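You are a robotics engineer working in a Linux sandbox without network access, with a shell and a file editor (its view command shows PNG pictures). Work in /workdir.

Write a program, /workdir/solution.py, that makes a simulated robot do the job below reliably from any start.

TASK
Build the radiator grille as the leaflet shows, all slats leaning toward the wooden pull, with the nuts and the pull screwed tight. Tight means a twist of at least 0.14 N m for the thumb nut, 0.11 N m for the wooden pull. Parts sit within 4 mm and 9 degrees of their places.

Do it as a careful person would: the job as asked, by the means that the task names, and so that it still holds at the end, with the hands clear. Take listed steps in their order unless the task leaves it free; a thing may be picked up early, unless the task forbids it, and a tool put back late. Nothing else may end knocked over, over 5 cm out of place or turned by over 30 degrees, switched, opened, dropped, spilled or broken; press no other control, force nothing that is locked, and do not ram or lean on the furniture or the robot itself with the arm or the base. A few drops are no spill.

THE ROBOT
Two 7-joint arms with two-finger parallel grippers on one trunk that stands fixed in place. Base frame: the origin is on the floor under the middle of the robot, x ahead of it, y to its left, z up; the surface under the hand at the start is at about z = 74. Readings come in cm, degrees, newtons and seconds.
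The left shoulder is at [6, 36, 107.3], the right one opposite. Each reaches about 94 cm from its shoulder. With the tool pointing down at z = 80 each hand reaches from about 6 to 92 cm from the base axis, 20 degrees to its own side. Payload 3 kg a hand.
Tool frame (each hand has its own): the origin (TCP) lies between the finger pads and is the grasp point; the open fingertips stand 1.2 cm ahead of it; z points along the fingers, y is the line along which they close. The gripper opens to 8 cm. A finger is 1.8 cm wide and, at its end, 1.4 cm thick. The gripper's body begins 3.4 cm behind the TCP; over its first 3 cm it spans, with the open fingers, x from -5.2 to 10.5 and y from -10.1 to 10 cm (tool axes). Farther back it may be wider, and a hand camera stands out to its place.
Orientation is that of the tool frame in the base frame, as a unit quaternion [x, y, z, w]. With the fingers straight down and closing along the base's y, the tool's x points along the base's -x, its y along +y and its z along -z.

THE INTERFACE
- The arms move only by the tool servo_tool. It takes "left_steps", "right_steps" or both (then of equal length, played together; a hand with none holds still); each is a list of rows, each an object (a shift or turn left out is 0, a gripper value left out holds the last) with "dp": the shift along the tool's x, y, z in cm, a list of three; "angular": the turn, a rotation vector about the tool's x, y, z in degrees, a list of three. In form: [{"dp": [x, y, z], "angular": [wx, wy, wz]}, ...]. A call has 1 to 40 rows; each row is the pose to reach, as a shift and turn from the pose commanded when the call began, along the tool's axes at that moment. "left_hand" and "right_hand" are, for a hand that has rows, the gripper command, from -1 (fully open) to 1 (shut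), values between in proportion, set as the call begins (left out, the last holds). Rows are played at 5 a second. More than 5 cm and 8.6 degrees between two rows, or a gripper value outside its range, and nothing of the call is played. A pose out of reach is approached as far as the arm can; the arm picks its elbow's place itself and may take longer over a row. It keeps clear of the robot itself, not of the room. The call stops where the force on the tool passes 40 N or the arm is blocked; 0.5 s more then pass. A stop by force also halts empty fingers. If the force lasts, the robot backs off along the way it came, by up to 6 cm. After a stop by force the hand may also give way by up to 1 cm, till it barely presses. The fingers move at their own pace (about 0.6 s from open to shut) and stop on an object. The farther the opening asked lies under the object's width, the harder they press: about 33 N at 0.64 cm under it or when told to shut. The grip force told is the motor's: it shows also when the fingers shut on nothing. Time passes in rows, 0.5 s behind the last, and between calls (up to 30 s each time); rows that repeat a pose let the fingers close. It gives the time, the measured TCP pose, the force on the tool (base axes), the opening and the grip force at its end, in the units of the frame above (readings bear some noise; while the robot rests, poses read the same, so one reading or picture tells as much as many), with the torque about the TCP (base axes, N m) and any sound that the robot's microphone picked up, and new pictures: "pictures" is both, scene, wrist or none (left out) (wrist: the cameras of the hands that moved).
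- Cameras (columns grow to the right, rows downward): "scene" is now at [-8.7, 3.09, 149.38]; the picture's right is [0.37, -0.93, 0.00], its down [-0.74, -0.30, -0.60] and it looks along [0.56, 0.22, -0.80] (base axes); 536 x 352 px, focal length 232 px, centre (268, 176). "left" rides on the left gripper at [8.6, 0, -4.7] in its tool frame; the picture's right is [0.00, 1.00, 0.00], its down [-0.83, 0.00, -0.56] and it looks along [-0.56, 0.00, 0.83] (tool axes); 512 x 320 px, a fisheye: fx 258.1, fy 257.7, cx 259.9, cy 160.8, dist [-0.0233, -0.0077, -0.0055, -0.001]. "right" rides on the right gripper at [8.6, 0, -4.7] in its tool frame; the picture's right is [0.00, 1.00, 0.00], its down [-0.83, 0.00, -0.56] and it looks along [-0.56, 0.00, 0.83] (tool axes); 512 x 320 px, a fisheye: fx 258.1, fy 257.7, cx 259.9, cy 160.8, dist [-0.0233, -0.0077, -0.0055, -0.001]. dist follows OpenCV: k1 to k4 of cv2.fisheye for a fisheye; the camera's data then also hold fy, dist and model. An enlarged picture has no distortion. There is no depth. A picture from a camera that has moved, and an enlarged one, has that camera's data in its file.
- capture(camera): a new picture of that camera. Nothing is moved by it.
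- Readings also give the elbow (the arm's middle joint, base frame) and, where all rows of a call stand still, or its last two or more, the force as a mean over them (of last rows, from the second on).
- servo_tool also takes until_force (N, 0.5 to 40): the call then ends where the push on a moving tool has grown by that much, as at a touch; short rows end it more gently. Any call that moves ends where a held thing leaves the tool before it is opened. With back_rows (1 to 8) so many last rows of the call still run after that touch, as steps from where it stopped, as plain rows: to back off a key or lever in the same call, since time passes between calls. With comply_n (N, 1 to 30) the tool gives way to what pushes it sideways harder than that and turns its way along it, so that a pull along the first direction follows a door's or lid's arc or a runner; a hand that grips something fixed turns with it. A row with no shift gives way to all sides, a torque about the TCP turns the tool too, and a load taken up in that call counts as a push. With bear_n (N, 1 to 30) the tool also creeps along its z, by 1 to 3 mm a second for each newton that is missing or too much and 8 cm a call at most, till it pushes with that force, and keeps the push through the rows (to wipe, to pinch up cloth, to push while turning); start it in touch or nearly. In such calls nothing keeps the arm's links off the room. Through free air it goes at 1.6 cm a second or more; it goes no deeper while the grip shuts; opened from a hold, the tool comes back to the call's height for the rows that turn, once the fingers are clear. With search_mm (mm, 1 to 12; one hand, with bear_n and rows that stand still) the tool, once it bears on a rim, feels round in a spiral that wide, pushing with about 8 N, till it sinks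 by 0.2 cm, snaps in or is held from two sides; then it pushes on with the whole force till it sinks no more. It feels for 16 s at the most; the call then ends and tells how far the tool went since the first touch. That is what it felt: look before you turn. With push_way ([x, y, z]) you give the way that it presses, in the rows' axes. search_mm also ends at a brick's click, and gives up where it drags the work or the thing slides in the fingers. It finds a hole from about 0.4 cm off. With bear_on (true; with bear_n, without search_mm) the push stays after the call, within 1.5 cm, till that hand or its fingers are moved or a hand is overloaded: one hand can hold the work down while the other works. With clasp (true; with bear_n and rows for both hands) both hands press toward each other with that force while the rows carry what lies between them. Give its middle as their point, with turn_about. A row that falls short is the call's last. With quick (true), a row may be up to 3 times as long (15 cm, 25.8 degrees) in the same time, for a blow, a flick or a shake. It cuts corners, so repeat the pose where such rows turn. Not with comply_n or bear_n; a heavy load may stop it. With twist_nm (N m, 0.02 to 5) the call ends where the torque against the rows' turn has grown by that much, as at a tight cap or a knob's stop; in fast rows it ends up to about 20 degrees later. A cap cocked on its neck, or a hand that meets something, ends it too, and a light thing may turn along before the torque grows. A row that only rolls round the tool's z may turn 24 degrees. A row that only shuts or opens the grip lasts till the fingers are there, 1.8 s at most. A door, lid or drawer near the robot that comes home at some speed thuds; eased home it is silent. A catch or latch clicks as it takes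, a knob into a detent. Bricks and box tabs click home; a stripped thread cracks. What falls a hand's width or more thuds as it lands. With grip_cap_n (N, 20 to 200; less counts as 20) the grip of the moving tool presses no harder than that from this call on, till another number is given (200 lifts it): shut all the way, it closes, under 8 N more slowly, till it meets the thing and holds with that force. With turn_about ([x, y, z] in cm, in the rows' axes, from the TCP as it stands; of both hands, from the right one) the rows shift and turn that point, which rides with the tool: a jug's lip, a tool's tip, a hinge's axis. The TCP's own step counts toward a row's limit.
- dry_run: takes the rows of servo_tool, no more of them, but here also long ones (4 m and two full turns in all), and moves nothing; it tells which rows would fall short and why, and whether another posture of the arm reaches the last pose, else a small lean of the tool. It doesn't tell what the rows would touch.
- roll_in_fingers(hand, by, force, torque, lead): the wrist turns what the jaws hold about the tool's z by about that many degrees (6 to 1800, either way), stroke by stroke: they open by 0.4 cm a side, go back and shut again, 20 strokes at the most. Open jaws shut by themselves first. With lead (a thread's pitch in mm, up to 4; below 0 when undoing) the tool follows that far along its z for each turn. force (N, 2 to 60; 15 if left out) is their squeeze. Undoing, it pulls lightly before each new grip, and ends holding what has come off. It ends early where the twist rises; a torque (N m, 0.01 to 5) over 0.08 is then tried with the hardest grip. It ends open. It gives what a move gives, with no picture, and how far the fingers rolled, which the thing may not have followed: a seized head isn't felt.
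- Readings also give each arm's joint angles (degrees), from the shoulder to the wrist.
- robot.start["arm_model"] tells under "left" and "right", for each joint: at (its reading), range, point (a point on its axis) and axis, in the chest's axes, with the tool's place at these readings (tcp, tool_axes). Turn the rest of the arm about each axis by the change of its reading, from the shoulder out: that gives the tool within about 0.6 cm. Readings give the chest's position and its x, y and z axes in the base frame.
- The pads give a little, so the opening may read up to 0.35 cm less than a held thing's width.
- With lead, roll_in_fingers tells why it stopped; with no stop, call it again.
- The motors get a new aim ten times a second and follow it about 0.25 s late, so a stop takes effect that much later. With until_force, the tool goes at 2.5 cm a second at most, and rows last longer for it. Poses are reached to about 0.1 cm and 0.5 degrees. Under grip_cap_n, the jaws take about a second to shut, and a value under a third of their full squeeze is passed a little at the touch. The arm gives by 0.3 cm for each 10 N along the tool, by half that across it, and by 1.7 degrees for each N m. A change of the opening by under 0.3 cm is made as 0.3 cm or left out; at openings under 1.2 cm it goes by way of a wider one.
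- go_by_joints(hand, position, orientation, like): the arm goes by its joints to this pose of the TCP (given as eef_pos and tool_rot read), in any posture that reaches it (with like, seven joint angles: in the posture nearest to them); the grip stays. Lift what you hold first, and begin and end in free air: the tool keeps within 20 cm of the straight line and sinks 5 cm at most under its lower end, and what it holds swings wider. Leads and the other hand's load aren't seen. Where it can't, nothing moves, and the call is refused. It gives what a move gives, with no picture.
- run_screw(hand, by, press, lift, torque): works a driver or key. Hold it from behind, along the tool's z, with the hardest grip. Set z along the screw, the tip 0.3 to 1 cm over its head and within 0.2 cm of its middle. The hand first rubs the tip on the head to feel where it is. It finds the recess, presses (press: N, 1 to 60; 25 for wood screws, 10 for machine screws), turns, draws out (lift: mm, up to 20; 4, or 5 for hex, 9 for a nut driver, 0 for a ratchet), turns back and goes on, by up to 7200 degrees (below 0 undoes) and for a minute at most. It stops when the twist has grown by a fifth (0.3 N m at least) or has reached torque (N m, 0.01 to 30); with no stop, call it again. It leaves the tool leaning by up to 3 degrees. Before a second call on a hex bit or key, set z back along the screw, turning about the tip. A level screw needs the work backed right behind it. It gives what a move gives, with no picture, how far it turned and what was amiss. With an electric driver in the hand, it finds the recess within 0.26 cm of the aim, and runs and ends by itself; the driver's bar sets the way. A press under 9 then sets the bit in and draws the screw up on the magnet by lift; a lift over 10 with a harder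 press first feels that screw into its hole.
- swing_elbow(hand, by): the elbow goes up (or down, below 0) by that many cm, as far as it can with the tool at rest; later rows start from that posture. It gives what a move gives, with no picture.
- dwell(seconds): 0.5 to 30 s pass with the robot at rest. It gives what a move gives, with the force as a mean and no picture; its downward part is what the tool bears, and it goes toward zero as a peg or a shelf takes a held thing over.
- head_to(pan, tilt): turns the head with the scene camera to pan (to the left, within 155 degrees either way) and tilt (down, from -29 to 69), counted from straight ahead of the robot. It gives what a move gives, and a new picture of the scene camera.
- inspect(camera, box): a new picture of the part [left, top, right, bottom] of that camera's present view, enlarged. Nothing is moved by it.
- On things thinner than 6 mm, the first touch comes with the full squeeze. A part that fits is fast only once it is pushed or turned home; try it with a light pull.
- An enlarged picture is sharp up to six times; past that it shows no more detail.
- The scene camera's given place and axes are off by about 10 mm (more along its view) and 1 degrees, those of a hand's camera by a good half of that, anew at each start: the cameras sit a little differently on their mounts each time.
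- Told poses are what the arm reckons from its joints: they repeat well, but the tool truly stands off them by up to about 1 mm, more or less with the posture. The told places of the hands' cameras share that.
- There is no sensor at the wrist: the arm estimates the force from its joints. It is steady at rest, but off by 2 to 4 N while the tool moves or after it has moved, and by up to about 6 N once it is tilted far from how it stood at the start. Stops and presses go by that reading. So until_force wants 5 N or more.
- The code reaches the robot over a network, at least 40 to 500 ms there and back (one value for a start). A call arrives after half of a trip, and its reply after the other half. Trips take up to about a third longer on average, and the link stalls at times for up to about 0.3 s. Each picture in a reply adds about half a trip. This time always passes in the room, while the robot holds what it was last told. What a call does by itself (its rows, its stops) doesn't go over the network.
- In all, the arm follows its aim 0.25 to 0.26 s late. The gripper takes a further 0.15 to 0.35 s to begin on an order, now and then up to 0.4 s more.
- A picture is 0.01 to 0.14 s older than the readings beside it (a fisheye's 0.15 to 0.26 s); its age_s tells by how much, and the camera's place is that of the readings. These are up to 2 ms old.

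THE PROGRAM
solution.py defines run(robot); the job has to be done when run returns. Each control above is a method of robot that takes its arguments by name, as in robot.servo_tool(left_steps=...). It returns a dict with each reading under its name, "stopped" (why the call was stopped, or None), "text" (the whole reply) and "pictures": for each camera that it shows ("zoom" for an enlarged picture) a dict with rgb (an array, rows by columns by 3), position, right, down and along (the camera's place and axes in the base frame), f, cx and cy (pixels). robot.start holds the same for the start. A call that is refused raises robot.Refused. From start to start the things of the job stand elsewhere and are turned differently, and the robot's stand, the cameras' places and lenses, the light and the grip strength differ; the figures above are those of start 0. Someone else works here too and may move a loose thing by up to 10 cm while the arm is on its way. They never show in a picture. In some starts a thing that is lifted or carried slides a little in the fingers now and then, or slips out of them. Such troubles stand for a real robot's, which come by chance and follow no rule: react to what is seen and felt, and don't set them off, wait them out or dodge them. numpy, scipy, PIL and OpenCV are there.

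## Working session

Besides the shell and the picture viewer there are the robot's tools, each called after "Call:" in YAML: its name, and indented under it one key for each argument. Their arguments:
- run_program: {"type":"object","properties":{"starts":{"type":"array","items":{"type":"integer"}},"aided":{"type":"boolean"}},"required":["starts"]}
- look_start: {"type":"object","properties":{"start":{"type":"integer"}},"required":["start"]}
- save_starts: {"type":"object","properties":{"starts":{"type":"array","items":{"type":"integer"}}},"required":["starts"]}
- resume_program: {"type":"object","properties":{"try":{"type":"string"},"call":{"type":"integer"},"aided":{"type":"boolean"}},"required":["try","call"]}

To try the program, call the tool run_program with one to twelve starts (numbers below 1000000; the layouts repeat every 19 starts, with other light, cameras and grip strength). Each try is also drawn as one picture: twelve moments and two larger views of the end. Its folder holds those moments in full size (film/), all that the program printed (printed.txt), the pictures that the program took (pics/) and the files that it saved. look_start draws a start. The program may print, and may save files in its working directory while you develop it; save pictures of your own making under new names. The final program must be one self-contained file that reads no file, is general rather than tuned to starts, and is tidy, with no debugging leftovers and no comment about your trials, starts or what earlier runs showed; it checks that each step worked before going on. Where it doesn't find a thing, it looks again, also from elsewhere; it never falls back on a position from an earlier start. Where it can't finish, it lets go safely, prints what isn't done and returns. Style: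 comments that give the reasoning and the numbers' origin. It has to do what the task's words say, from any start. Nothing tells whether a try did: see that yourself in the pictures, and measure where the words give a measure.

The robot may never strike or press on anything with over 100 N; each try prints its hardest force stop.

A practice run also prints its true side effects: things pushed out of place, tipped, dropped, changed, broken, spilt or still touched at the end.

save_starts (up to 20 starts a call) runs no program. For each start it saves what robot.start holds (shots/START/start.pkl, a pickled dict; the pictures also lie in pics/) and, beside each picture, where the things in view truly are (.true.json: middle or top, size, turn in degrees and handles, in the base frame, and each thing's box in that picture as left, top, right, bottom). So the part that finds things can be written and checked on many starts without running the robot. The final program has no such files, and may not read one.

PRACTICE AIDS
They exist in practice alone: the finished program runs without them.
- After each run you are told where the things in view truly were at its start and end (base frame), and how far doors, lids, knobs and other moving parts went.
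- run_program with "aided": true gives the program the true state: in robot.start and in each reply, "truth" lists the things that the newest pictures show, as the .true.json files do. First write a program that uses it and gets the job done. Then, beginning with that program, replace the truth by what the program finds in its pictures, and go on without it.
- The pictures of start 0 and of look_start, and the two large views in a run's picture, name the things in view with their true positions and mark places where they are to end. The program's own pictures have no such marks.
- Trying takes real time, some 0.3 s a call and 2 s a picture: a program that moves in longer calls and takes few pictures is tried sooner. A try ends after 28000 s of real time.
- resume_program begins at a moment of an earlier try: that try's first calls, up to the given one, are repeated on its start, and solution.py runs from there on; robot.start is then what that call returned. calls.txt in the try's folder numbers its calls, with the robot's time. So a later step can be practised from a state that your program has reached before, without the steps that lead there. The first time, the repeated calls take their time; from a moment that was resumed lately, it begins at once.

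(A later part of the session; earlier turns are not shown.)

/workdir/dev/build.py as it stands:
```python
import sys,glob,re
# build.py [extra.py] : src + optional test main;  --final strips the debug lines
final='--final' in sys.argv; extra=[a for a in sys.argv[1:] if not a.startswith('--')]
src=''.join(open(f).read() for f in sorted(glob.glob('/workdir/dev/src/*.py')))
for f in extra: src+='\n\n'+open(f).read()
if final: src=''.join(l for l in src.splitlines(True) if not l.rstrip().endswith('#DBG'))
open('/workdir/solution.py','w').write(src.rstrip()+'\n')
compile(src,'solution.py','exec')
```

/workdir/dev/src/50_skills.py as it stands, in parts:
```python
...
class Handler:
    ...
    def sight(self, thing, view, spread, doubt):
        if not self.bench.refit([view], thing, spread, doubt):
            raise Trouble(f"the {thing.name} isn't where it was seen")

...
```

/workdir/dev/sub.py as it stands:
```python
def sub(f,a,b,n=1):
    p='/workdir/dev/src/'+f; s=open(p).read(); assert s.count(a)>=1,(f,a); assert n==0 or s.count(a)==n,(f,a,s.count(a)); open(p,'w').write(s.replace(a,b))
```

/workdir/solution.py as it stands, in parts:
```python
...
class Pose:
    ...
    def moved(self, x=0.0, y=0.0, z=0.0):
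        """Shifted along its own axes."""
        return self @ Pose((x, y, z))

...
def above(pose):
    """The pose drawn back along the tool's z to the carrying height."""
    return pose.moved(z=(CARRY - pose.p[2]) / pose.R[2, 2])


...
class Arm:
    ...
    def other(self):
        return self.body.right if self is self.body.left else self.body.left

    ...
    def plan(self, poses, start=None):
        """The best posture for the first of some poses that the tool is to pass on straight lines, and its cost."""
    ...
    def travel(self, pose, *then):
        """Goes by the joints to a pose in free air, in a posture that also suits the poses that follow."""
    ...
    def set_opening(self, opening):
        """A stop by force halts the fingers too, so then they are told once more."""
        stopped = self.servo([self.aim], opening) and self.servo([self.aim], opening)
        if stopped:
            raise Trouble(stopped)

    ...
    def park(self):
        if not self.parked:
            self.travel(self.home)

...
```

```bash
cd /workdir/dev; sed -n 1,229p src/50_skills.py; sed -n 290,358p src/50_skills.py
```

```text
# ----------------------------------------------------------------------------------------------
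# Where the parts go, and how they can be held
# ----------------------------------------------------------------------------------------------

def slat_seat(k):
    middle = Pose((slot_middle(k, 1.74), 0, FRAME_BED + 1.74), turn(Y, LEAN))  # its lower corner on the slot's floor
    return middle.turned(Z, 90).moved(z=-SLAT_HEIGHT / 2)


# The places in the frame, in the leaflet's order. The slats go in from the end far from the pull.
SEATS = {"rail": [flat(0, side * STUD_Y, FRAME_BED) for side in (-1, 1)],
         "slat": [slat_seat(k) for k in range(SLOTS)],
         "strip": [flat(0, side * STUD_Y, FRAME_BED + RAIL_HEIGHT) for side in (-1, 1)],
         "nut": [flat(end * STUD_X, side * STUD_Y, FRAME_BED + RAIL_HEIGHT + STRIP_HEIGHT)
                 for end in (-1, 1) for side in (-1, 1)],
         "pull": [flat(PULL_STUD_X, 0, FRAME_BED)]}


def symmetry(name, step, flips):
    """The turns that leave a part as it was: about its z by steps, and upside down."""
    middle = SHAPES[name].middle
    return [Pose(middle).turned(X, flip).turned(Z, yaw).moved(*-middle)
            for flip, yaw in product(flips, range(0, 360, step))]


SYMMETRY = {"rail": [Pose()], "strip": symmetry("strip", 180, (0, 180)), "slat": symmetry("slat", 180, (0, 180)),
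            "nut": symmetry("nut", 30, (0, 180)), "pull": symmetry("pull", 30, [0])}


class Grip:
    """A tool pose in a part's axes, and the part's width there; a width of 0 is a press with the shut fingers.

    With then, the other hand takes over by that grip. The toll counts against a grip when one is chosen.
    A part that lies askew may turn in the jaws, down to its narrowest.
    """

    def __init__(self, pose, width, then=None, toll=0.0, narrowest=None):
        self.pose, self.width, self.then, self.toll = pose, width, then, toll
        self.narrowest, self.opening = min(narrowest or width, width), width + 0.8 if width else 0.0


def from_above(x, height, yaw=0.0):
    return flat(x, 0, height, yaw) @ Pose(R=DOWN)


# The grips by which parts are fitted. The fingertips stay clear of what is under or beside the part in its
# seat. A rail is held by a tooth; slat and strip so that an end shows in the hand's camera, and a slide with it.
# A slat's second, higher grip clears one that has fallen flat beside it.
GRIPS = {"rail": [Grip(from_above(-0.9, RAIL_HEIGHT, yaw), 2.2) for yaw in (0, 180)],
         "slat": [Grip(from_above(-1, SLAT_HEIGHT), 0.6), Grip(from_above(-1, SLAT_HEIGHT + 0.5), 0.6, toll=2)],
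         "strip": [Grip(from_above(-9, TIP + 0.15), 2.2)],
         "nut": [Grip(from_above(0, TIP + 0.15), 2.2)],
         "pull": [Grip(from_above(0, 4.5, 180), 2.8)]}


def from_the_side(name, bite, side=1):
    """A grip on a bar that lies on its side, 8 cm along from its first grip, with the fingers bite cm over it."""
    _, half_width, height = SHAPES[name].bounds[1]
    then = GRIPS[name][0]
    pose = Pose((then.pose.p[0] + 8, side * (half_width + TIP - bite), height / 2), turn(X, side * 90))
    return Grip(pose, height, then, toll=4 * max(0, 1 - bite))


# A part that lies the wrong way up is taken by one hand and handed to the other, a rail on its back twice.
# The cameras point away from each other, which leaves about 1.5 cm between the hands.
TURNING_GRIPS = {"rail": [from_the_side("rail", 1.6), from_the_side("rail", 1.6, -1),
                          Grip(flat(-0.9, 0, 0.3, 180), 2.2, from_the_side("rail", 1.6))],
                 "slat": [from_the_side("slat", 1.0), from_the_side("slat", 0.45)],
                 "strip": [from_the_side("strip", 1.6), from_the_side("strip", 0.9)],
                 "nut": [],
                 "pull": [Grip(LYING_PULL.inverse() @ from_above(0.85 - PULL_HEIGHT / 2, TIP + 0.2), 2.2,
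                               *GRIPS["pull"])]}
# A nut is turned over between hands that nearly face each other, with their fingers crosswise.
NUT_OVER = Grip(GRIPS["nut"][0].pose, 2.2, Grip(flat(0, 0, NUT_HEIGHT / 2, 90).turned(Y, 24).moved(z=-0.7), 2.2))

TILTS = (0, 12, -15, 24, 35, 45, 53)  # above 0 lifts the camera; beyond these, camera or body would touch the bench


def askew(tilt, lean=0.0):
    """The hand pointing down, then tilted about the line of its fingers, and leaning so as to lift one of them."""
    return from_above(0, 0).turned(Y, tilt).turned(X, lean)


def fingertips(opening):
    """The corners of each finger's end, in the tool's axes; the first two are those of its pad."""
    return np.array([[(x, side * (opening / 2 + y), TIP) for y in (0, 1.4) for x in (-0.9, 0.9)] for side in (-1, 1)])


def footings(thing):
    """Level poses at places along a part, each with a toll and, in its axes, the part's top 2 cm between the pads."""
    axis = thing.pose.R[:, 0 if thing.name in BARS else 2]
    shares = {"nut": [0], "pull": [-0.35, 0.35]}.get(thing.name, [0, -0.2, 0.2, -0.35, 0.35])
    yaws = range(0, 360, 15 if abs(axis[2]) > 0.95 else 90)
    for place, yaw in product(thing.pose.at(thing.shape.along(shares)), yaws):
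        spot = flat(*place, heading(axis) + yaw)
        slab = spot.local(thing.skin)
        slab = slab[(np.abs(slab[:, :2]) < (0.9, 4.5)).all(1)]
        yield 0.4 * np.linalg.norm(place - thing.middle), spot, slab[slab[:, 2] > slab[:, 2].max() - 2]


def makeshifts(thing):
    """Grips for a part however it lies, by which to bring it to a free spot; failing those, presses to drag it by."""
    narrowest = np.ptp(thing.shape.bounds, axis=0).min()
    for toll, spot, slab in footings(thing):
        spot, (_, right, _), (_, left, top) = thing.pose.inverse() @ spot, slab.min(0), slab.max(0)
        width, crest = left - right, slab[slab[:, 2] > top - 0.15].mean(0)
        # The pads have to reach down to the widest part. A nut that is held by its faces can't be laid flat.
        bites = [bite for bite in (1.8, 1.4, 1.0, 0.7, 0.45)
                 if width < 6 and np.ptp(slab[slab[:, 2] > top - bite + 0.2, 1]) > width - 0.15]
        toll += 5 * (thing.name == "nut" and width < 2)
        for tilt, lean in product(TILTS, (0, -10, 10, -20, 20)):
            hand, more = askew(tilt, lean), toll + abs(tilt) / 15 + abs(lean) / 4
            higher_tip = hand.at(fingertips(width)[:, :2])[..., 2].min(1).max()
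            for bite in bites if abs(lean) < 15 else ():
                pose = spot @ hand.shifted((0, (left + right) / 2, top - bite - higher_tip))
                yield Grip(pose, width, toll=10 + more + 2 * (1.8 - bite), narrowest=narrowest)
            tips = hand.at(np.vstack(fingertips(0)))
            lowest = tips[tips[:, 2] < tips[:, 2].min() + 0.1].mean(0)
            yield Grip(spot @ hand.shifted(crest - lowest), 0, toll=24 + more)


def unrest(name, R):
    """By how many degrees a part that is turned like this is off a way of lying from which it can be fitted."""
    if name in BARS:
        return abs(np.degrees(np.arcsin(R[2, 0])))
    tip = np.degrees(np.arccos(R[2, 2].clip(-1, 1)))
    return min(tip, abs(tip - (180 if name == "nut" else 90 - PULL_SLOPE)))


# ----------------------------------------------------------------------------------------------
# Getting a part into the right hand
# ----------------------------------------------------------------------------------------------

CRAMPED = 20.0  # the effort of a pose that is taken only where there is no other
# A part shifts along the pads and turns about the line between them. Across them it only seems to, by the
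# camera's own error, which then applies to the frame in the same picture too.
IN_HAND = np.array([0.5, 0.3, 0.3, 0.005, 0.05, 0.01])
ON_EDGE = np.array([0.15, 0.3, 0, 0.005, 0, 0.01])  # a slat is seen on edge, which hardly tells how deep it sits
SLIDES = [Pose(), *(Pose((x, 0, z), turn(Y, tilt)) for x, z, tilt in product((-0.25, 0.25), (-0.2, 0.2), (-3, 3)))]


class Handler:
    def __init__(self, robot):
        self.body = Body(robot)
        self.bench = Bench(self.body)
        self.piece = None  # the part that is being worked on
        self.spoilt = []   # tool poses at which a grip has failed or a drag has been tried

    def effort(self, arm, thing, pose, grip):
        """How awkward it is to take a thing, or let it go, at a pose; infinite where it can't be done."""
        tool = pose @ grip.pose
        if tool.R[2, 2] > -0.55:  # if the hand leans farther, the wrist is down among the things on the bench
            return np.inf
        room = self.bench.clearance(tool, grip.opening, [thing])
        if room < -0.3:  # the hand's boxes are about that much larger than the hand
            return np.inf
        failures = sum(np.less(tool.apart(tried), (0.8, 12)).all() for tried in self.spoilt)
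        tightness = 10 * max(0, 0.5 - room) + CRAMPED * (room < 0)
        return arm.plan([above(tool), tool])[1] + tightness + grip.toll + 8 * failures

    def easiest(self, arm, thing, pose, grip):
        """Of the poses that are as good as this one for the thing, the (effort, pose) that suits the arm best."""
        return least((self.effort(arm, thing, pose @ same, grip), pose @ same) for same in SYMMETRY[thing.name])

    def choose(self, things, seats):
        """Shares the things out among the seats, and returns the easiest pair as (thing, way).

        The way is (effort, arm, grip, the thing's pose, its place); its effort is infinite where no hand reaches both.
        """
        frame, ways = self.bench.frame.pose, [[(np.inf,)] * len(seats) for _ in things]
        for arm, grip in product(self.body.arms, GRIPS[things[0].name]):
            takes = [self.easiest(arm, thing, thing.pose, grip) for thing in things]
            puts = [self.easiest(arm, things[0], frame @ seat, grip) for seat in seats]
            for (i, (take, pose)), (k, (put, place)) in product(enumerate(takes), enumerate(puts)):
                ways[i][k] = least([ways[i][k], (take + put, arm, grip, pose, place)])
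        pairs = zip(*linear_sum_assignment([[min(way[0], 200) for way in row] for row in ways]))
        return min(((things[i], ways[i][k]) for i, k in pairs), key=lambda pair: pair[1][0])

    def fetch(self, name, seats):
        """Gets a part into a hand that can fit it in one of the seats. Returns that arm and the seat."""
        frame = self.bench.frame
        for leg in range(6):
            if not self.bench.waiting(name):
                self.piece = part(name, Pose(MIDDLE))
                self.bench.search(name)
            things = self.bench.uppermost(name)
            self.piece, (effort, *way) = self.choose(things, seats)
            if effort < (np.inf if leg else CRAMPED):
                arm, grip, self.piece.pose, place = way
                log("choose", arm.side, name, self.piece.pose.p, round((self.piece.pose @ grip.pose).yaw), "place", place.p, round((place @ grip.pose).yaw), "cost", effort)  #DBG
                seat = frame.pose.inverse() @ place
                self.take(arm, self.piece, grip)
                return arm, seat
            effort, self.piece, *way = least(self.any_way(thing) for thing in things)
            if effort == np.inf:
                raise Trouble(f"no hand can get at the {name}")
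            arm, grip, self.piece.pose = way
            log("somehow", arm.side, name, self.piece.middle, "up", self.piece.pose.R[2], "tool z", (self.piece.pose @ grip.pose).R[:, 2], "width", grip.width, "then", grip.then is not None, "toll", grip.toll, "cost", effort)  #DBG
            if grip.width:
                self.take(arm, self.piece, grip)
                while arm.grip.then:
                    arm = self.hand_over(arm)
                if arm.grip in GRIPS[name]:
                    effort, place = least(self.easiest(arm, self.piece, frame.pose @ seat, arm.grip) for seat in seats)
                    if effort < np.inf:
                        return arm, frame.pose.inverse() @ place
                self.set_down(arm)
            else:
                self.drag(arm, self.piece, grip)
            if grip not in GRIPS[name]:
                self.bench.seek(self.piece)
        raise Trouble(f"no hand reaches both the {name} and its place")

    def any_way(self, thing):
        """For a part that has to be turned, freed or passed to the other arm: (effort, it, arm, grip, its pose)."""
        options = [(grip, thing.pose @ same) for grip in GRIPS[thing.name] + TURNING_GRIPS[thing.name]
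                   for same in SYMMETRY[thing.name]] + [(grip, thing.pose) for grip in makeshifts(thing)]
        best, way_out = (np.inf, thing), self.bench.way_out(thing)
        for (grip, pose), arm in product(sorted(options, key=lambda option: option[0].toll), self.body.arms):
            if best[0] < grip.toll + 3 * (grip.toll > 5):  # no easier one is to come
                break
            effort = self.effort(arm, thing, pose, grip)
            if effort < best[0] and not grip.width:
                effort = max(effort, self.effort(arm, thing, pose.shifted(way_out), grip))
            best = least([best, (effort, thing, arm, grip, pose)])
        return best

        log("  load", share, shares[0], "frame moved", (self.bench.frame.pose.p - before.p)[:2], self.bench.frame.pose.yaw - before.yaw, "slid", arm.hold.p - held.p, np.degrees(Rotation.from_matrix(arm.hold.R @ held.R.T).as_rotvec()))  #DBG
        if shares[0] < MATCH:
            raise Trouble("the frame isn't where it was seen")

    def let_go(self, arm):
        arm.load = None
        arm.set_opening(arm.grip.opening)
        arm.slide(arm.aim.moved(z=-3))

    def hand_over(self, giver):
        """The hands meet in a V over the middle of the bench. Returns the arm that has the part afterwards."""
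        taker, thing, grip = giver.other, giver.load, giver.grip.then
        tools = giver.grip.pose, grip.pose
        level = Rotation.align_vectors([-Z], [unit(tools[0].R[:, 2] + tools[1].R[:, 2])])[0].as_matrix()
        choices = [(np.inf,)]
        height = CARRY + (12 if giver.grip is NUT_OVER else 2)  # the flatter the V, the lower the hands' bodies hang
        for x, yaw in product((46, 54), range(0, 360, 20)):
            pose = flat(x, 0, height, yaw) @ Pose(R=level)
            giving, give = giver.plan([pose @ tools[0]])
            taking, take = taker.plan([(pose @ tools[1]).moved(z=-9), pose @ tools[1]])
            if give + take < np.inf:
                gap = giver.balls(giving).gaps(taker.balls(taking).centres[Chain.ARM], Chain.RADII[Chain.ARM]).min()
                choices.append((give + take + max(0, 12 - gap), pose))
        effort, *pose = least(choices)
        if effort == np.inf:
            raise Trouble("the hands can't meet")
        log("hand over", pose[0].p, "cost", effort)  #DBG
        giver.travel(pose[0] @ tools[0])
        taker.set_opening(grip.opening + (thing.name in BARS))  # a bar may have sagged in the giver's fingers
        taker.travel((thing.pose @ grip.pose).moved(z=-9), thing.pose @ grip.pose)
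        self.look_at_load(giver)
        goal = thing.pose @ grip.pose
        taker.slide(goal.moved(z=-3.5))
        if not taker.reach(goal):
            raise Trouble(f"the {taker.side} hand met something on its way to the {thing.name}")
        self.grasp(taker, thing, grip, leeway=0.8)  # the part can't turn flat to the pads till the giver lets go
        self.let_go(giver)
        giver.slide(giver.aim.moved(z=-6))
        giver.park()
        self.check_load(taker)
        return taker

    def set_down(self, arm):
        """Lays the load on a free spot of the bench, if possible one where either hand can take it."""
        thing, held, choices = arm.load, Grip(arm.hold.inverse(), arm.grip.width), [(np.inf,)]
        # The hand's tilt levels a bar; it tips a nut on its rim, or the pull on its head, so far that they fall over.
        hands = map(askew, range(min(TILTS), max(TILTS) + 1))
        hand = min(hands, key=lambda tilted: unrest(thing.name, tilted.R @ arm.hold.R))
        rest = part(thing.name, hand @ arm.hold)
        lowest = min(rest.skin[:, 2].min(), hand.at(fingertips(held.opening))[..., 2].min() - 0.2)
        for pose in islice(self.bench.free_spots(thing, rest.pose.shifted(-np.r_[rest.middle[:2], lowest])), 0, 700, 7):
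            effort, lying = self.effort(arm, thing, pose, held), settled(part(thing.name, pose))
            if effort < np.inf:
                effort += sum(min(20, *(self.easiest(either, thing, lying, grip)[0] for grip in
                                        GRIPS[thing.name] + TURNING_GRIPS[thing.name])) for either in self.body.arms)
                choices.append((effort, pose, lying))
            if least(choices)[0] < 8 + len(choices) / 2:
                break
        effort, *way = least(choices)
        if effort == np.inf:
            raise Trouble(f"there is no free spot for the {thing.name}")
        goal = way[0] @ held.pose
        log("set down", thing.name, way[0].p, way[0].yaw, "tool z", goal.R[:, 2], "cost", effort, len(choices))  #DBG
        arm.other.park()
        arm.travel(above(goal), goal)
        arm.slide(goal.shifted(2 * Z))
        arm.feel(goal.shifted(-0.3 * Z), TOUCH, 0.3)
        self.let_go(arm)
        thing.pose = way[1]
```

```bash
cd /workdir/runs/034_start87; grep -n -B14 -A14 "TROUBLE" log.txt | cut -c1-230 | head -120; cd ../034_start82; grep -n -B3 -A3 "TROUBLE" log.txt | cut -c1-200 | head -60
```

```text
22-  sight rail 0.93 [38.47 10.29 74.  ] -91.04 moved [0.06 0.02]
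23-  sight rail 0.97 [38.49 10.26 74.  ] -91.06 moved [0.03 0.02]
24-  load 0.93 0.86 frame moved [-0.    0.03] 0.08 slid [ 0.02 -0.17 -0.01] [-0.03  0.21 -0.09]
25-  load 0.94 1 frame moved [0. 0.] 0.0 slid [-0.01 -0.   -0.04] [-0.03 -0.    0.05]
26-  ends [-0.76 -0.7 ] [0.5 0.5 0.8]
27-   [servo_tool 163s] stopped in row 14 (right hand): the force on the tool changed by as much as was asked; the commanded pose now lies on the row's line, as far along as the tool got
28-  short 2.26 [-0.2  2.7  0.4]
29-   [servo_tool 170s] stopped in row 9 (right hand): the force on the tool changed by as much as was asked; the commanded pose now lies on the row's line, as far along as the tool got
30-  short 1.39 [-0.2  0.2  1.4]
31-   [servo_tool 176s] stopped in row 6 (right hand): the force on the tool changed by as much as was asked; the commanded pose now lies on the row's line, as far along as the tool got
32-  short 1.34 [0.1 0.  1.3]
33-   [servo_tool 182s] stopped in row 5 (right hand): the force on the tool changed by as much as was asked; the commanded pose now lies on the row's line, as far along as the tool got
34-  short 1.28 [-0.2 -0.1  0.9]
35-  confirm 2 0.78 [ 0.16 -0.1   1.34] 3.9 off 2.36
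36:TROUBLE 197.8 the rail doesn't sit in its place
37-survey: grille 0.92 [54.76 11.41 74.  ] -83.73
38-survey: gone []
39-seek 1 rail from [47.31 10.54 78.24] found [47.13 10.59 78.25] up [0.07 0.   1.  ] [ inf 0.92 0.63 0.88] sure 0.55
40-choose right rail [47.14 10.49 76.76] -84 place [47.18 10.6  75.4 ] -84 cost 3.02
41-  sight rail 0.96 [47.34 10.55 76.76] -83.76 moved [0.21 0.16]
42-  sight rail 0.94 [47.35 10.53 76.76] -83.84 moved [0.03 0.08]
43-  load 0.94 0.89 frame moved [0.21 0.01] -0.26 slid [-0.01 -0.25  0.02] [-0.02  0.47 -0.16]
44-  load 0.97 1 frame moved [0. 0.] 0.0 slid [ 0.03  0.05 -0.  ] [-0.02 -0.23  0.04]
45-  ends [-0.8  -0.75] [1.2 1.  0.5]
46-  short 0.03 [-0.1  1.1  7.9]
47-  confirm 2 0.77 [ 0.05 -0.07 -0.02] 0.57 off 0.08
48-choose left slat [60.85 44.75 74.6 ] -78 place [53.24 24.98 76.1 ] 6 cost 2.08
49-  sight slat 1.0 [60.79 44.75 74.6 ] 102.05 moved [0.06 0.27]
50-  sight slat 0.94 [60.83 44.57 74.6 ] 102.04 moved [0.19 0.01]
107-  pressed left 0.04 [-2.3  1.7  6.7]
108-  confirm 2 0.94 [-0.07  0.08  0.03] 0.63 off 0.15
109-choose left strip [ 59.54 -13.11  75.2 ] 0 place [55.02 15.57 78.4 ] 86 cost 5.23
110:TROUBLE 743.0 the left hand can't reach [ 71. -13.  88.]
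111-survey: grille 0.93 [62.57 15.28 74.  ] -94.08
112-survey: gone [('pull', array([ 59., -20.,  75.]))]
113-  sight stand 0.79 [ 59.46 -10.37  74.  ] 0.21 moved [0.09 0.06]
--
117-seek 1 strip from [ 59.54 -13.11  75.6 ] found [ 59.48 -13.07  75.58] up [ 0. -0.  1.] [0.44 0.86 0.71 0.89] sure 0.58
118-pull [([58.9, -17.5], -90, 0.81)]
119-choose left strip [ 59.48 -13.07  75.18] 0 place [55.13 15.77 78.4 ] 86 cost 5.47
120:TROUBLE 785.5 the left hand can't reach [ 70. -13.  88.]
121-survey: grille 0.93 [62.56 15.28 74.  ] -94.08
122-survey: gone []
123-  sight stand 0.81 [ 59.45 -10.38  74.  ] 0.19 moved [0.02 0.01]
```

```bash
cd /workdir/runs; grep -h "short" 03[234]_start*/log.txt | grep "\[" | awk '{print $2}' | sort -g | awk '{a[NR]=$1} END {print NR, a[1], a[int(NR/2)], a[int(NR*0.9)], a[NR]}'; for d in 03[1234]_start*; do n=$(grep -c TROUBLE $d/log.txt 2>/dev/null); echo -n "$d:$n "; done; echo; grep -h TROUBLE 03[34]_start*/log.txt | cut -d' ' -f3- | cut -c1-70 | sort | uniq -c | sort -rn
```

```text
302 -0.45 0.03 0.42 3.59
031_start61:2 032_start58:0 033_start70:8 033_start71:0 033_start72:2 033_start73:0 033_start74:0 033_start75:5 033_start76:1 033_start77:1 033_start78:1 033_start79:5 033_start80:0 033_start81:1 034_start82:2 034_start83:1 034_start84:0 034_start85:2 034_start86:0 034_start87:1 034_start88:0 034_start89:1 034_start90:4 034_start91:0 034_start92:0 034_start93:2 
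     13 a part has slipped out of the fingers
      5 the nut isn't where it was seen
      3 the slat doesn't sit in its place
      2 the slat stays 0.4 cm short of its place
      2 the nut slid down its stud and had to be turned over
      1 the slat stays 0.9 cm short of its place
      1 the slat stays 0.5 cm short of its place
      1 the slat isn't where it was seen
      1 the right hand can't reach [70. 30. 88.]
      1 the right hand can't reach [63. 25. 88.]
      1 the right hand can't reach [55. 29. 88.]
      1 the rail doesn't sit in its place
      1 the nut doesn't go onto its stud
      1 the left hand can't reach [ 71. -13.  88.]
      1 the left hand can't reach [ 70. -13.  88.]
      1 the fingers shut to 0.0 cm, which isn't the nut's width
      1 the fingers met something on the way down to the nut
```

```bash
cd /workdir/runs; grep -B3 -A1 "can't reach" 03[34]_start*/log.txt | cut -c1-220
```

```text
033_start70/log.txt-  load 0.99 1 frame moved [0. 0.] 0.0 slid [ 0.   -0.01  0.1 ] [-0.    0.44 -0.07]
033_start70/log.txt-  ends [-1.41 -1.19] [ 0.3 -0.3  1. ]
033_start70/log.txt-  short -0.02 [-0.8 -1.3  5.1]
033_start70/log.txt:TROUBLE 1035.8 the right hand can't reach [55. 29. 88.]
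033_start70/log.txt-survey: grille 0.79 [63.03 17.48 74.  ] 90.96
--
033_start70/log.txt-  load 0.99 1 frame moved [0. 0.] 0.0 slid [ 0.03 -0.01  0.02] [ 0.   -0.04 -0.09]
033_start70/log.txt-  ends [-1.28 -1.29] [0.9 0.3 1.1]
033_start70/log.txt-  short -0.04 [-1.  -2.   4.1]
033_start70/log.txt:TROUBLE 1142.5 the right hand can't reach [70. 30. 88.]
033_start70/log.txt-survey: grille 0.77 [63.03 17.49 74.  ] 90.94
--
033_start81/log.txt-  load 0.98 1 frame moved [0. 0.] 0.0 slid [-0.14  0.   -0.02] [-0.   -0.12  0.09]
033_start81/log.txt-  ends [-1.31 -1.36] [ 0.2 -1.5 -1.1]
033_start81/log.txt-  short 0.0 [-0.5 -1.7  3.6]
033_start81/log.txt:TROUBLE 711.5 the right hand can't reach [63. 25. 88.]
033_start81/log.txt-survey: grille 0.74 [57.74 11.59 74.  ] 100.02
--
034_start82/log.txt-  pressed left 0.04 [-2.3  1.7  6.7]
034_start82/log.txt-  confirm 2 0.94 [-0.07  0.08  0.03] 0.63 off 0.15
034_start82/log.txt-choose left strip [ 59.54 -13.11  75.2 ] 0 place [55.02 15.57 78.4 ] 86 cost 5.23
034_start82/log.txt:TROUBLE 743.0 the left hand can't reach [ 71. -13.  88.]
034_start82/log.txt-survey: grille 0.93 [62.57 15.28 74.  ] -94.08
--
034_start82/log.txt-seek 1 strip from [ 59.54 -13.11  75.6 ] found [ 59.48 -13.07  75.58] up [ 0. -0.  1.] [0.44 0.86 0.71 0.89] sure 0.58
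034_start82/log.txt-pull [([58.9, -17.5], -90, 0.81)]
034_start82/log.txt-choose left strip [ 59.48 -13.07  75.18] 0 place [55.13 15.77 78.4 ] 86 cost 5.47
034_start82/log.txt:TROUBLE 785.5 the left hand can't reach [ 70. -13.  88.]
034_start82/log.txt-survey: grille 0.93 [62.56 15.28 74.  ] -94.08
```

```bash
cd /workdir/runs; grep -h -A7 "  ends" 03[0-4]_start*/log.txt 02[89]_start*/log.txt | grep -E "ends|short|confirm" | awk '/ends/{if(l)print l; l=""} {l=l" | "$0} END{print l}' | cut -c1-230 | grep -E "short [0-9.]+ .*short" | head -40
```

```text
 |   ends [-0.79 -0.79] [ 0.  -0.3  1.5] |   short 3.53 [ 0.8 -1.2 -0.9] |   short 0.02 [-1.9  0.4  6.1] |   confirm 2 0.93 [0.07 0.03 0.  ] 0.53 off 0.1
 |   ends [-0.76 -0.8 ] [ 0.1 -0.1 -1.9] |   short 0.02 [-0.6  1.6  4.9] |   confirm 2 0.85 [-0.02  0.08 -0.06] 0.63 off 0.12 |   short 0.07
 |   ends [-1.24 -1.15] [ 0.2  0.2 -1. ] |   short 0.54 [-0.3  0.9  0.1] |   short -0.07 [-0.9 -0.2  3.3] |   confirm 2 0.88 [ 0.03 -0.03  0.02] 1.16 off 0.11
 |   ends [-0.67 -0.79] [ 1.7  0.3 -1.1] |   short 0.0 [2.  0.4 4. ] |   confirm 2 0.89 [-0.07  0.02 -0.03] 0.41 off 0.12 |   short 0.04
 |   ends [-0.76 -0.86] [ 1.6 -0.9  0.9] |   short 2.35 [-1.7  0.6  1.5] |   short 1.3 [0.8 0.4 0.2] |   short 1.17 [ 2.1  2.3 -0.2] |   short 0.01 [-1.5 -3.4  4.2]
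 |   ends [-0.74 -0.82] [-0.3 -0.4 -1.7] |   short 2.39 [ 1.4  1.6 -1.1] |   short 0.08 [-2.9  1.4  7.7] |   confirm 2 0.91 [-0.04  0.03 -0.  ] 0.68 off 0.06
 |   ends [-0.79 -0.81] [ 0.2  2.9 -1.2] |   short 2.47 [-0.1 -0.9  0.9] |   short 0.03 [ 0.2 -0.7  8. ] |   confirm 2 0.94 [ 0.1   0.02 -0.03] 0.61 off 0.12
 |   ends [-0.83 -0.82] [ 1.5  0.2 -2.8] |   short 0.07 [-1.1 -0.9  5. ] |   confirm 2 0.91 [-0.03  0.06 -0.  ] 0.68 off 0.12 |   short -0.09
 |   ends [-1.68 -1.19] [0.4 1.4 0.3] |   short 0.46 [0.  1.9 0.7] |   short 0.01 [-2.6  1.5  6.5] |   confirm 2 0.82 [ 0.01 -0.03 -0.01] 2.55 off 0.12
 |   ends [-0.79 -0.79] [ 2.3  0.2 -0.4] |   short 0.32 [ 0.9 -1.1 10.9] |   short 0.26 [1.  0.9 8.1] |   confirm 2 0.79 [ 0.02 -0.01 -0.04] 0.74 off 0.12
 |   ends [-0.71 -0.74] [ 0.4 -1.1 -1.2] |   short 3.57 [-0.7  0.  -0.1] |   short -0.01 [-2.8 -3.5  5.3] |   confirm 2 0.87 [ 0.07 -0.13  0.03] 1.25 off 0.15
 |   ends [-1.8  -1.13] [-1.  -1.4 -0.6] |   short 0.45 [-0.8 -1.5 -0.4] |   short 0.04 [-1.6 -2.7  4.7] |   confirm 2 0.95 [ 0.1  -0.04 -0.01] 1.13 off 0.17
 |   ends [-0.73 -0.86] [-1.2  0.1 -1.8] |   short 0.05 [-3.1 -2.5  4.9] |   confirm 2 0.94 [-0.05 -0.03 -0.03] 0.19 off 0.09 |   short 0.02
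 |   ends [-0.74 -0.83] [-0.2  0.7  0.3] |   short 3.59 [ 0.1  0.4 -0.2] |   short -0.02 [-3.3  0.6  8. ] |   confirm 2 0.92 [ 0.    0.01 -0.05] 0.39 off 0.07
 |   ends [-1.59 -1.16] [ 0.2 -0.6 -0.3] |   short 0.42 [ 0.7  0.4 -1. ] |   short -0.01 [-1.4  0.3  4.1] |   confirm 2 0.95 [-0.02  0.01  0.01] 0.69 off 0.04
 |   ends [-0.72 -0.8 ] [-0.3 -2.9 -1.8] |   short 2.29 [-2.4  0.1  0. ] |   short -0.02 [-3.2 -3.8  5.4] |   confirm 2 0.94 [-0.14  0.03 -0.02] 0.84 off 0.14
 |   ends [-0.97 -1.48] [-0.1  0.2  1.6] |   short 0.49 [-0.7  0.7 -0.1] |   short 0.05 [-2.8  4.8  9.6] |   confirm 2 0.92 [-0.11 -0.02 -0.06] 0.97 off 0.2
 |   ends [-1.37 -1.22] [ 1.1  0.  -0.7] |   short 0.49 [1.6 0.  0. ] |   short -0.09 [-2.2  1.1  4.3] |   confirm 2 0.91 [-0.03 -0.08  0.05] 0.58 off 0.17
 |   ends [-0.76 -0.7 ] [0.5 0.5 0.8] |   short 2.26 [-0.2  2.7  0.4] |   short 1.39 [-0.2  0.2  1.4] |   short 1.34 [0.1 0.  1.3]
 |   ends [-0.72 -0.67] [-1.5 -1.4  1.3] |   short 0.02 [-2.9 -1.4  7.3] |   confirm 2 0.91 [-0.03  0.08  0.  ] 0.69 off 0.09 |   short -0.01
 |   ends [-0.78 -0.75] [1.4 0.8 0.5] |   short 3.55 [ 1.5 -0.6  0.9] |   short 0.07 [-2.6 -0.3  8.2] |   confirm 2 0.91 [ 0.08 -0.01  0.02] 1.13 off 0.12
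 |   ends [-0.85 -0.71] [-0.1 -0.5  0.2] |   short 2.43 [ 1.9 -3.  -1.2] |   short 0.0 [0.7 1.3 4.7] |   confirm 2 0.92 [ 0.17  0.06 -0.04] 0.54 off 0.19
 |   ends [-0.81 -0.78] [ 0.4 -0.6 -0.1] |   short 3.52 [-1.3 -1.6 -1.4] |   short -0.01 [-1.2  1.4  5.9] |   confirm 2 0.91 [ 0.08  0.06 -0.02] 0.8 off 0.13
 |   ends [-0.7  -0.67] [ 1.1  1.1 -2. ] |   short 2.34 [0.4 1.7 0.8] |   short 1.4 [-0.7  0.1  0.3] |   short 1.29 [-0.2  0.4 -1.3]
 |   ends [-0.81 -0.9 ] [-0.6 -0.1 -0.1] |   short 0.08 [-2.2 -2.4  6.6] |   confirm 2 0.93 [-0.07 -0.03  0.  ] 0.19 off 0.1 |   early 0.1 short 0.04
 |   ends [-1.71 -1.05] [-1.6 -0.8  3. ] |   short 0.41 [-0.7 -2.  -0.9] |   short -0.0 [-2.5 -0.4  5.4] |   confirm 2 0.93 [-0.01  0.02  0.08] 0.31 off 0.1
 |   ends [-0.81 -0.77] [ 1.7 -0.4  1.5] |   short 0.0 [ 0.8 -1.6  4.9] |   confirm 2 0.82 [-0.02  0.12 -0.01] 1.71 off 0.11 |   early 0.1 short 0.06
 |   ends [-0.86 -0.81] [-0.3 -0.1 -2.4] |   short 2.46 [-0.6  0.4  0.2] |   short 0.03 [-2.7 -1.7  5.1] |   confirm 2 0.89 [0.13 0.04 0.01] 0.91 off 0.15
 |   ends [-0.87 -0.86] [-0.4  1.1 -1.3] |   short 0.0 [-1.8  0.5  6. ] |   confirm 2 0.82 [ 0.15  0.04 -0.11] 0.93 off 0.22 |   early 0.1 short 0.12
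 |   ends [-0.88 -1.26] [-0.5  1.4 -1.5] |   short 0.51 [ 1.7  0.4 -1. ] |   short -0.07 [-0.3  1.4  4.5] |   confirm 2 0.94 [ 0.03  0.03 -0.14] 0.95 off 0.15
 |   ends [-0.75 -0.79] [-0.4  1.3 -0.5] |   short 2.46 [ 0.7 -2.4  3.9] |   short 0.01 [-1.8 -0.6  5.7] |   confirm 2 0.77 [ 0.19  0.08 -0.02] 2.23 off 0.2
 |   ends [-0.71 -0.83] [ 0.3 -0.1 -0.6] |   short 0.05 [-3.  -0.8  8.3] |   confirm 2 0.91 [ 0.03 -0.02 -0.02] 0.75 off 0.04 |   early 0.1 short 0.04
 |   ends [-0.87 -0.71] [ 0.4 -0.4  0.6] |   short 0.06 [-3.5  0.1  5.7] |   confirm 2 0.79 [-0.02  0.11 -0.02] 1.98 off 0.09 |   early 0.1 short 0.2
 |   ends [-0.82 -0.75] [-0.4  0.5  0. ] |   short 0.04 [0.2 0.  6.3] |   confirm 2 0.91 [-0.07  0.05 -0.03] 0.2 off 0.13 |   early 0.1 short 0.24
 |   ends [-0.73 -0.77] [-0.8  0.6 -2.1] |   short 0.01 [-2.3  1.4  5.2] |   confirm 2 0.86 [-0.03  0.14  0.01] 1.41 off 0.12 |   early 0.1 short 0.14
 |   ends [-0.7 -1.1] [-0.2  0.4 -0.2] |   short 2.44 [-0.8  2.   0.1] |   short 1.22 [ 0.   1.  -1.7] |   short 0.09 [-3.3  0.2  7.7] |   confirm 2 0.94 [-0.05 -0.01  0.02] 0.76 off 0.08
 |   ends [-0.76 -0.85] [ 1.  -1.3  0. ] |   short 0.05 [-1.7  0.   7.7] |   confirm 2 0.9 [ 0.07  0.06 -0.02] 0.67 off 0.11 |   early 0.1 short 0.06
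 |   ends [-0.87 -0.72] [ 0.4 -0.3 -1. ] |   short 3.55 [ 1.5 -0.1 -0.8] |   short 0.02 [-0.5  2.2  4.6] |   confirm 2 0.92 [-0.01  0.07 -0.02] 0.25 off 0.09
 |   ends [-0.9  -0.88] [-1.  -0.3  0.3] |   short 2.29 [ 0.6 -1.6 -0.1] |   short 0.01 [-4.4 -0.2  7. ] |   confirm 2 0.89 [-0.03  0.05  0.01] 1.06 off 0.07
 |   ends [-0.81 -0.78] [ 0.5  1.3 -0.6] |   short 0.02 [ 0.  -1.7  5.8] |   confirm 2 0.87 [-0.03 -0.01 -0.03] 0.45 off 0.06 |   early 0.1 short 0.04
```

```bash
cd /workdir/dev; cp -r src src_bak10; python3 - <<'E'
from sub import sub
sub('50_skills.py', '''        arm.other.park()
        arm.travel(above(thing.pose @ grip.pose).moved(x=2), thing.pose @ grip.pose)
        arm.set_opening(grip.opening)
        self.sight(''', '''        tool = thing.pose @ grip.pose
        aside = above(tool).moved(x=2)  # from here the fingers hide less of the part, if the arm reaches so far
        arm.other.park()
        arm.travel(aside if arm.plan([aside, tool])[1] < np.inf else above(tool), tool)
        arm.set_opening(grip.opening)
        self.sight(''')
E
python3 build.py --final; cd /workdir; python3 -c "import ast;ast.parse(open('solution.py').read())"; awk 'length>120' solution.py | wc -l; grep -cE "DBG|log\(|dump\(|trace\(|open\(|pickle" solution.py; wc -l solution.py; sed -n 1,330p solution.py
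```

```text
0
2
2490 solution.py
"""Builds the radiator grille: two rails over the frame's studs, eleven slats leaning toward the pull,
two cover strips, four thumb nuts and the wooden pull, in the leaflet's order.

Every part is a small edge model that is fitted to the cameras' pictures: on the bench, again in the
fingers, and once more in its seat. The cameras' mounts are first learnt on the frame. Whatever fails a
check raises Trouble; the hands are then freed, the bench is looked over anew, and the work goes on
from what is seen. Lengths are in cm and angles in degrees, unless a comment says otherwise.
"""

from contextlib import suppress
from functools import cached_property
from itertools import combinations, islice, product

import cv2
import numpy as np
from scipy.ndimage import maximum_filter, uniform_filter1d
from scipy.optimize import least_squares, linear_sum_assignment
from scipy.spatial import ConvexHull, KDTree
from scipy.spatial.transform import Rotation


# ----------------------------------------------------------------------------------------------
# Poses
# ----------------------------------------------------------------------------------------------

X, Y, Z = np.eye(3)
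DOWN = np.diag([-1.0, 1.0, -1.0])  # the tool pointing down and closing along the base's y


def turn(axis, degrees):
    """The rotation matrix for a turn about a unit axis."""
    return Rotation.from_rotvec(np.radians(degrees) * np.asarray(axis, float)).as_matrix()


def unit(v):
    return v / np.maximum(np.linalg.norm(v, axis=-1, keepdims=True), 1e-12)


def wrap(degrees, period=360.0):
    return (degrees + period / 2) % period - period / 2


def heading(v):
    return np.degrees(np.arctan2(v[1], v[0]))


def least(choices):
    """Of tuples that begin with a cost, the cheapest."""
    return min(choices, key=lambda choice: choice[0])


class Pose:
    """A rigid placement: rotation matrix R and position p. a @ b is b given in a's axes."""

    def __init__(self, p=(0, 0, 0), R=np.eye(3)):
        self.p, self.R = np.array(p, float), np.array(R, float)

    def __matmul__(self, other):
        return Pose(self.at(other.p), self.R @ other.R)

    def inverse(self):
        return Pose(-self.R.T @ self.p, self.R.T)

    def at(self, points):
        """Points given in this pose's axes, in the parent's axes."""
        return np.asarray(points, float) @ self.R.T + self.p

    def local(self, points):
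        return (np.asarray(points, float) - self.p) @ self.R

    def shifted(self, by):
        """Shifted along the parent's axes."""
        return Pose(self.p + by, self.R)

    def stepped(self, step):
        """Shifted by step[:3] and turned by the rotation vector step[3:] (radians), in its own axes."""
        return self @ Pose(step[:3], Rotation.from_rotvec(step[3:]).as_matrix())

    def moved(self, x=0.0, y=0.0, z=0.0):
        """Shifted along its own axes."""
        return self @ Pose((x, y, z))

    def turned(self, axis, degrees):
        """Turned about one of its own axes."""
        return self @ Pose(R=turn(axis, degrees))

    def step_to(self, other):
        return np.r_[self.local(other.p), Rotation.from_matrix(self.R.T @ other.R).as_rotvec()]

    def apart(self, other):
        """Distance (cm) and angle (degrees) between two poses."""
        step = self.step_to(other)
        return np.linalg.norm(step[:3]), np.degrees(np.linalg.norm(step[3:]))

    @property
    def yaw(self):
        return heading(self.R[:, 0])


def flat(x, y, z, yaw=0.0):
    return Pose((x, y, z), turn(Z, yaw))


# ----------------------------------------------------------------------------------------------
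# Shapes: what a camera can see of a part (its edges) and what the part hides (convex solids)
# ----------------------------------------------------------------------------------------------

class Shape:
    def __init__(self):
        self.points = np.zeros((0, 3))     # samples along the edges
        self.tangents = np.zeros((0, 3))
        self.faces = np.zeros((0, 2, 3))   # on a round surface: the normals on both sides, else zeros
        self.solids = []                   # each as rows (normal, offset) of its bounding planes
        self.corners = []                  # the corners of each solid

    @cached_property
    def bounds(self):
        corners = np.vstack(self.corners)
        return corners.min(0), corners.max(0)

    @cached_property
    def middle(self):
        return np.mean(self.bounds, 0)

    def along(self, shares):
        """Points on the middle line of its longest way, at these shares of its length from the middle."""
        low, high = self.bounds
        return self.middle + np.outer(shares, np.diag(high - low)[(high - low).argmax()])

    @cached_property
    def spine(self):
        return self.along(np.linspace(-0.45, 0.45, 19))

    @cached_property
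    def skin(self):
        """Its edge samples, and points on its faces so close together that no fingertip fits between them."""
        points = []
        for a, b, c in np.vstack([corners[ConvexHull(corners).simplices] for corners in self.corners]):
            count = int(np.linalg.norm([b - a, c - a, c - b], axis=1).max()) + 1
            shares = np.array([pair for pair in product(range(count + 1), repeat=2) if sum(pair) <= count]) / count
            points.append(a + shares @ [b - a, c - a])
        points = np.vstack(points)
        return np.vstack([self.points, points[np.unique((points / 0.8).round(), axis=0, return_index=True)[1]]])

    def _add(self, points, tangents, faces=0.0):
        self.points = np.vstack([self.points, points])
        self.tangents = np.vstack([self.tangents, np.broadcast_to(tangents, points.shape)])
        self.faces = np.vstack([self.faces, np.broadcast_to(faces, (len(points), 2, 3))])

    def line(self, a, b, spacing=0.5, faces=0.0):
        a, b = np.array(a, float), np.array(b, float)
        count = max(1, round(np.linalg.norm(b - a) / spacing))
        self._add(a + np.outer((np.arange(count) + 0.5) / count, b - a), unit(b - a), faces)

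    def outline(self, corners, spacing=0.5):
        for a, b in zip(corners, [*corners[1:], corners[0]]):
            self.line(a, b, spacing)

    def circle(self, centre, radius, count=20):
        angles = np.arange(count) * 2 * np.pi / count
        out = np.c_[np.cos(angles), np.sin(angles), np.zeros(count)]
        self._add(np.asarray(centre) + radius * out, np.cross(Z, out))

    def solid(self, corners):
        self.corners.append(np.array(corners, float))
        self.solids.append(np.unique(ConvexHull(corners).equations.round(6), axis=0))

    def block(self, xs, ys, zs):
        self.solid([(x, y, z) for x in xs for y in ys for z in zs])

    def box(self, xs, ys, zs):
        """A block with all its edges."""
        self.block(xs, ys, zs)
        for a, b in combinations(self.corners[-1], 2):
            if np.count_nonzero(a - b) == 1:
                self.line(a, b)

    def lathe(self, foot, profile, spacing=0.25, sides=32):
        """A round solid on an upright axis; profile lists (radius, height). Its contour depends on the view."""
        angles = np.arange(sides) * 2 * np.pi / sides
        out = np.c_[np.cos(angles), np.sin(angles), np.zeros(sides)]
        rings = [np.asarray(foot) + radius * out + height * Z for radius, height in profile]
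        for low, high in zip(rings, rings[1:]):
            normals = unit(np.cross(np.roll(low, -1, 0) - low, high - low))
            for k in range(sides):
                self.line(low[k], high[k], spacing, normals[[k - 1, k]])
            self.solid(np.vstack([low[::2], high[::2]]))


class Thing:
    """A shape at a pose in the base frame."""

    def __init__(self, name, shape, pose):
        self.name, self.shape, self.pose = name, shape, pose

    @property
    def middle(self):
        return self.pose.at(self.shape.middle)

    @property
    def spine(self):
        return self.pose.at(self.shape.spine)

    @property
    def skin(self):
        return self.pose.at(self.shape.skin)

    def distance(self, points):
        """About how far points are from it; inside it, minus the depth."""
        points = self.pose.local(points)
        return np.min([beyond_faces(points @ planes[:, :3].T + planes[:, 3]) for planes in self.shape.solids], 0)

    def hides(self, points, eye):
        """Which of the points lie behind (or inside) this thing, seen from the eye."""
        points, eye = self.pose.local(points), self.pose.local(eye)
        hidden, rays = np.zeros(len(points), bool), unit(points - eye)
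        for planes, corners in zip(self.shape.solids, self.shape.corners):
            towards = unit(corners - eye)  # rays outside the cone round the solid's corners can be passed over
            middle = unit(towards.sum(0))
            cone = (towards @ middle).min()
            near = (rays @ middle >= (cone if cone > 0 else -1)) & ~hidden
            if not near.any():
                continue
            # The solid is shrunk by 0.2 mm so that it doesn't hide its own front edges.
            out_at_point = points[near] @ planes[:, :3].T + planes[:, 3] + 0.02
            rise = eye @ planes[:, :3].T + planes[:, 3] + 0.02 - out_at_point
            cut = -out_at_point / np.where(np.abs(rise) < 1e-9, 1e-9, rise)
            enter = np.where(rise <= -1e-9, cut, 0).max(1).clip(0)
            leave = np.where(rise > -1e-9, cut, 1).min(1).clip(None, 1)
            hidden[near] = enter < leave
        return hidden


class Balls:
    """Spheres that stand for a part of the robot."""

    def __init__(self, centres, radii):
        self.centres, self.radii = np.array(centres, float), np.array(radii, float)

    def hides(self, points, eye):
        rays, towards = points - eye, self.centres - eye
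        along = (rays @ towards.T / (rays ** 2).sum(1)[:, None]).clip(0, 1)
        return (np.linalg.norm(along[..., None] * rays[:, None] - towards, axis=2) < self.radii).any(1)

    def gaps(self, centres, radii):
        """The distance from each of the given spheres to the nearest of these."""
        return (np.linalg.norm(centres[..., None, :] - self.centres, axis=-1) - self.radii).min(-1) - radii


def beyond_faces(heights):
    """The distance to a solid, from the heights over its faces; inside it, minus the depth."""
    return np.linalg.norm(heights.clip(0), axis=-1) + heights.max(-1).clip(None, 0)


def box_distance(points, low, high):
    return beyond_faces(np.maximum(low - points, points - high))


# ----------------------------------------------------------------------------------------------
# The kit, in cm, as measured in enlarged pictures. Each part's origin is the middle of its
# underside, with x along its length. The frame's +x points to the pull, a rail's the way it leans.
# ----------------------------------------------------------------------------------------------

TABLE = 74.0                      # the work surface, from the robot's description
STUD_X, STUD_Y, STUD_TOP = 16.2, 7.4, 6.2
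PULL_STUD_X, PULL_STUD_TOP = 16.7, 2.37
FRAME_BED = 1.4                   # the face that the rails lie on
BAR_HALF_LENGTH, BAR_HALF_WIDTH, BAR_HOLE = 17.5, 1.1, 0.4
RAIL_HEIGHT, STRIP_HEIGHT = 3.0, 0.8
STRIP_REST = 1.2                  # the strips wait on a stand this high
SLOTS, SLOT_PITCH, LEAN = 11, 2.6, 30.0
SLAT_HALF_LENGTH, SLAT_HALF_THICKNESS, SLAT_HEIGHT = 8.5, 0.3, 2.4
SLAT_REST, RACK_PITCH = 0.6, 3.0  # the slats wait on edge in a rack, this far above the table and apart
NUT_RADIUS, NUT_HEIGHT = 1.1, 1.2
PULL_PROFILE = [(1.1, 0), (1.1, 1.3), (0.81, 2.05), (0.81, 2.87), (1.4, 3.3), (1.4, 4.4), (1.13, 4.66)]
PULL_HEIGHT = 4.66
PULL_SLOPE = 5.2                  # degrees; lying down, the pull rests on the rims of its foot and its head
THREAD_MM = 1.0
LEAFLET_LEAN = 25.0


def slot_middle(k, height):
    """Where the middle line of slot k (0 is farthest from the pull) is at a height above the rail's underside."""
    return (k - SLOTS // 2) * SLOT_PITCH + (height - 1.8) * np.tan(np.radians(LEAN))


def frame_shape():
    shape = Shape()
    # The boards' edges are rounded, so their contours show a little inside the true corners.
    length, low, bed = 18.48, 0.08, FRAME_BED - 0.02
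    for z in (low, bed):
        shape.outline([(14.73, 5.52, z), (-14.73, 5.52, z), (-14.73, -5.52, z), (14.73, -5.52, z)], 0.6)
    shape.outline([(length, 10, low), (-length, 10, low), (-length, -10, low), (length, -10, low)], 0.6)
    lip = [(8.67, bed), (8.67, 2.68), (8.99, 2.99), (10, 2.99), (10, low)]
    for side in (-1, 1):
        shape.block((-length, length), (side * 5.52, side * 10), (low, bed))
        shape.block((side * 14.73, side * length), (-10, 10), (low, bed))
        shape.solid([(x, side * y, z) for x in (-length, length) for y, z in lip])
        shape.line((side * length, -8.67, bed), (side * length, 8.67, bed), 0.4)
        for y, z in (lip[0], lip[1], lip[3]):
            shape.line((-length, side * y, z), (length, side * y, z), 0.6)
        for end in (-1, 1):
            for (y0, z0), (y1, z1) in zip(lip, lip[1:]):
                shape.line((end * length, side * y0, z0), (end * length, side * y1, z1), 0.4)
            shape.lathe((end * STUD_X, side * STUD_Y, 0), [(0.29, 3.0), (0.29, STUD_TOP - 0.1)], 0.4, 16)
    shape.lathe((PULL_STUD_X, 0, 0), [(0.29, FRAME_BED + 0.1), (0.29, PULL_STUD_TOP + 0.08)], 0.3, 16)
    return shape


def bar_holes(shape, height):
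    for end in (-1, 1):
        shape.circle((end * STUD_X, 0, height), BAR_HOLE)


def rail_shape():
    shape = Shape()
    length, width, top, floor, half = BAR_HALF_LENGTH, BAR_HALF_WIDTH, RAIL_HEIGHT, 0.6, 0.41
    profile, teeth = [(-length, 0), (-length, top)], []
    wall = [(-length, floor), (-length, top)]
    for k in range(SLOTS):
        over = [(slot_middle(k, 2.8) - half, top), (slot_middle(k, 2.8) - half, 2.8),
                (slot_middle(k, floor) - half, floor)]
        teeth.append(wall + over)
        wall = [(slot_middle(k, floor) + half, floor), (slot_middle(k, 2.77) + half, 2.77),
                (slot_middle(k, 2.77) + half + 0.29, top)]
        profile += over + wall
    profile += [(length, top), (length, 0)]
    for tooth in [*teeth, wall + [(length, top), (length, floor)]]:
        shape.solid([(x, y, z) for x, z in tooth for y in (-width, width)])
    shape.block((-length, length), (-width, width), (0, floor))
```

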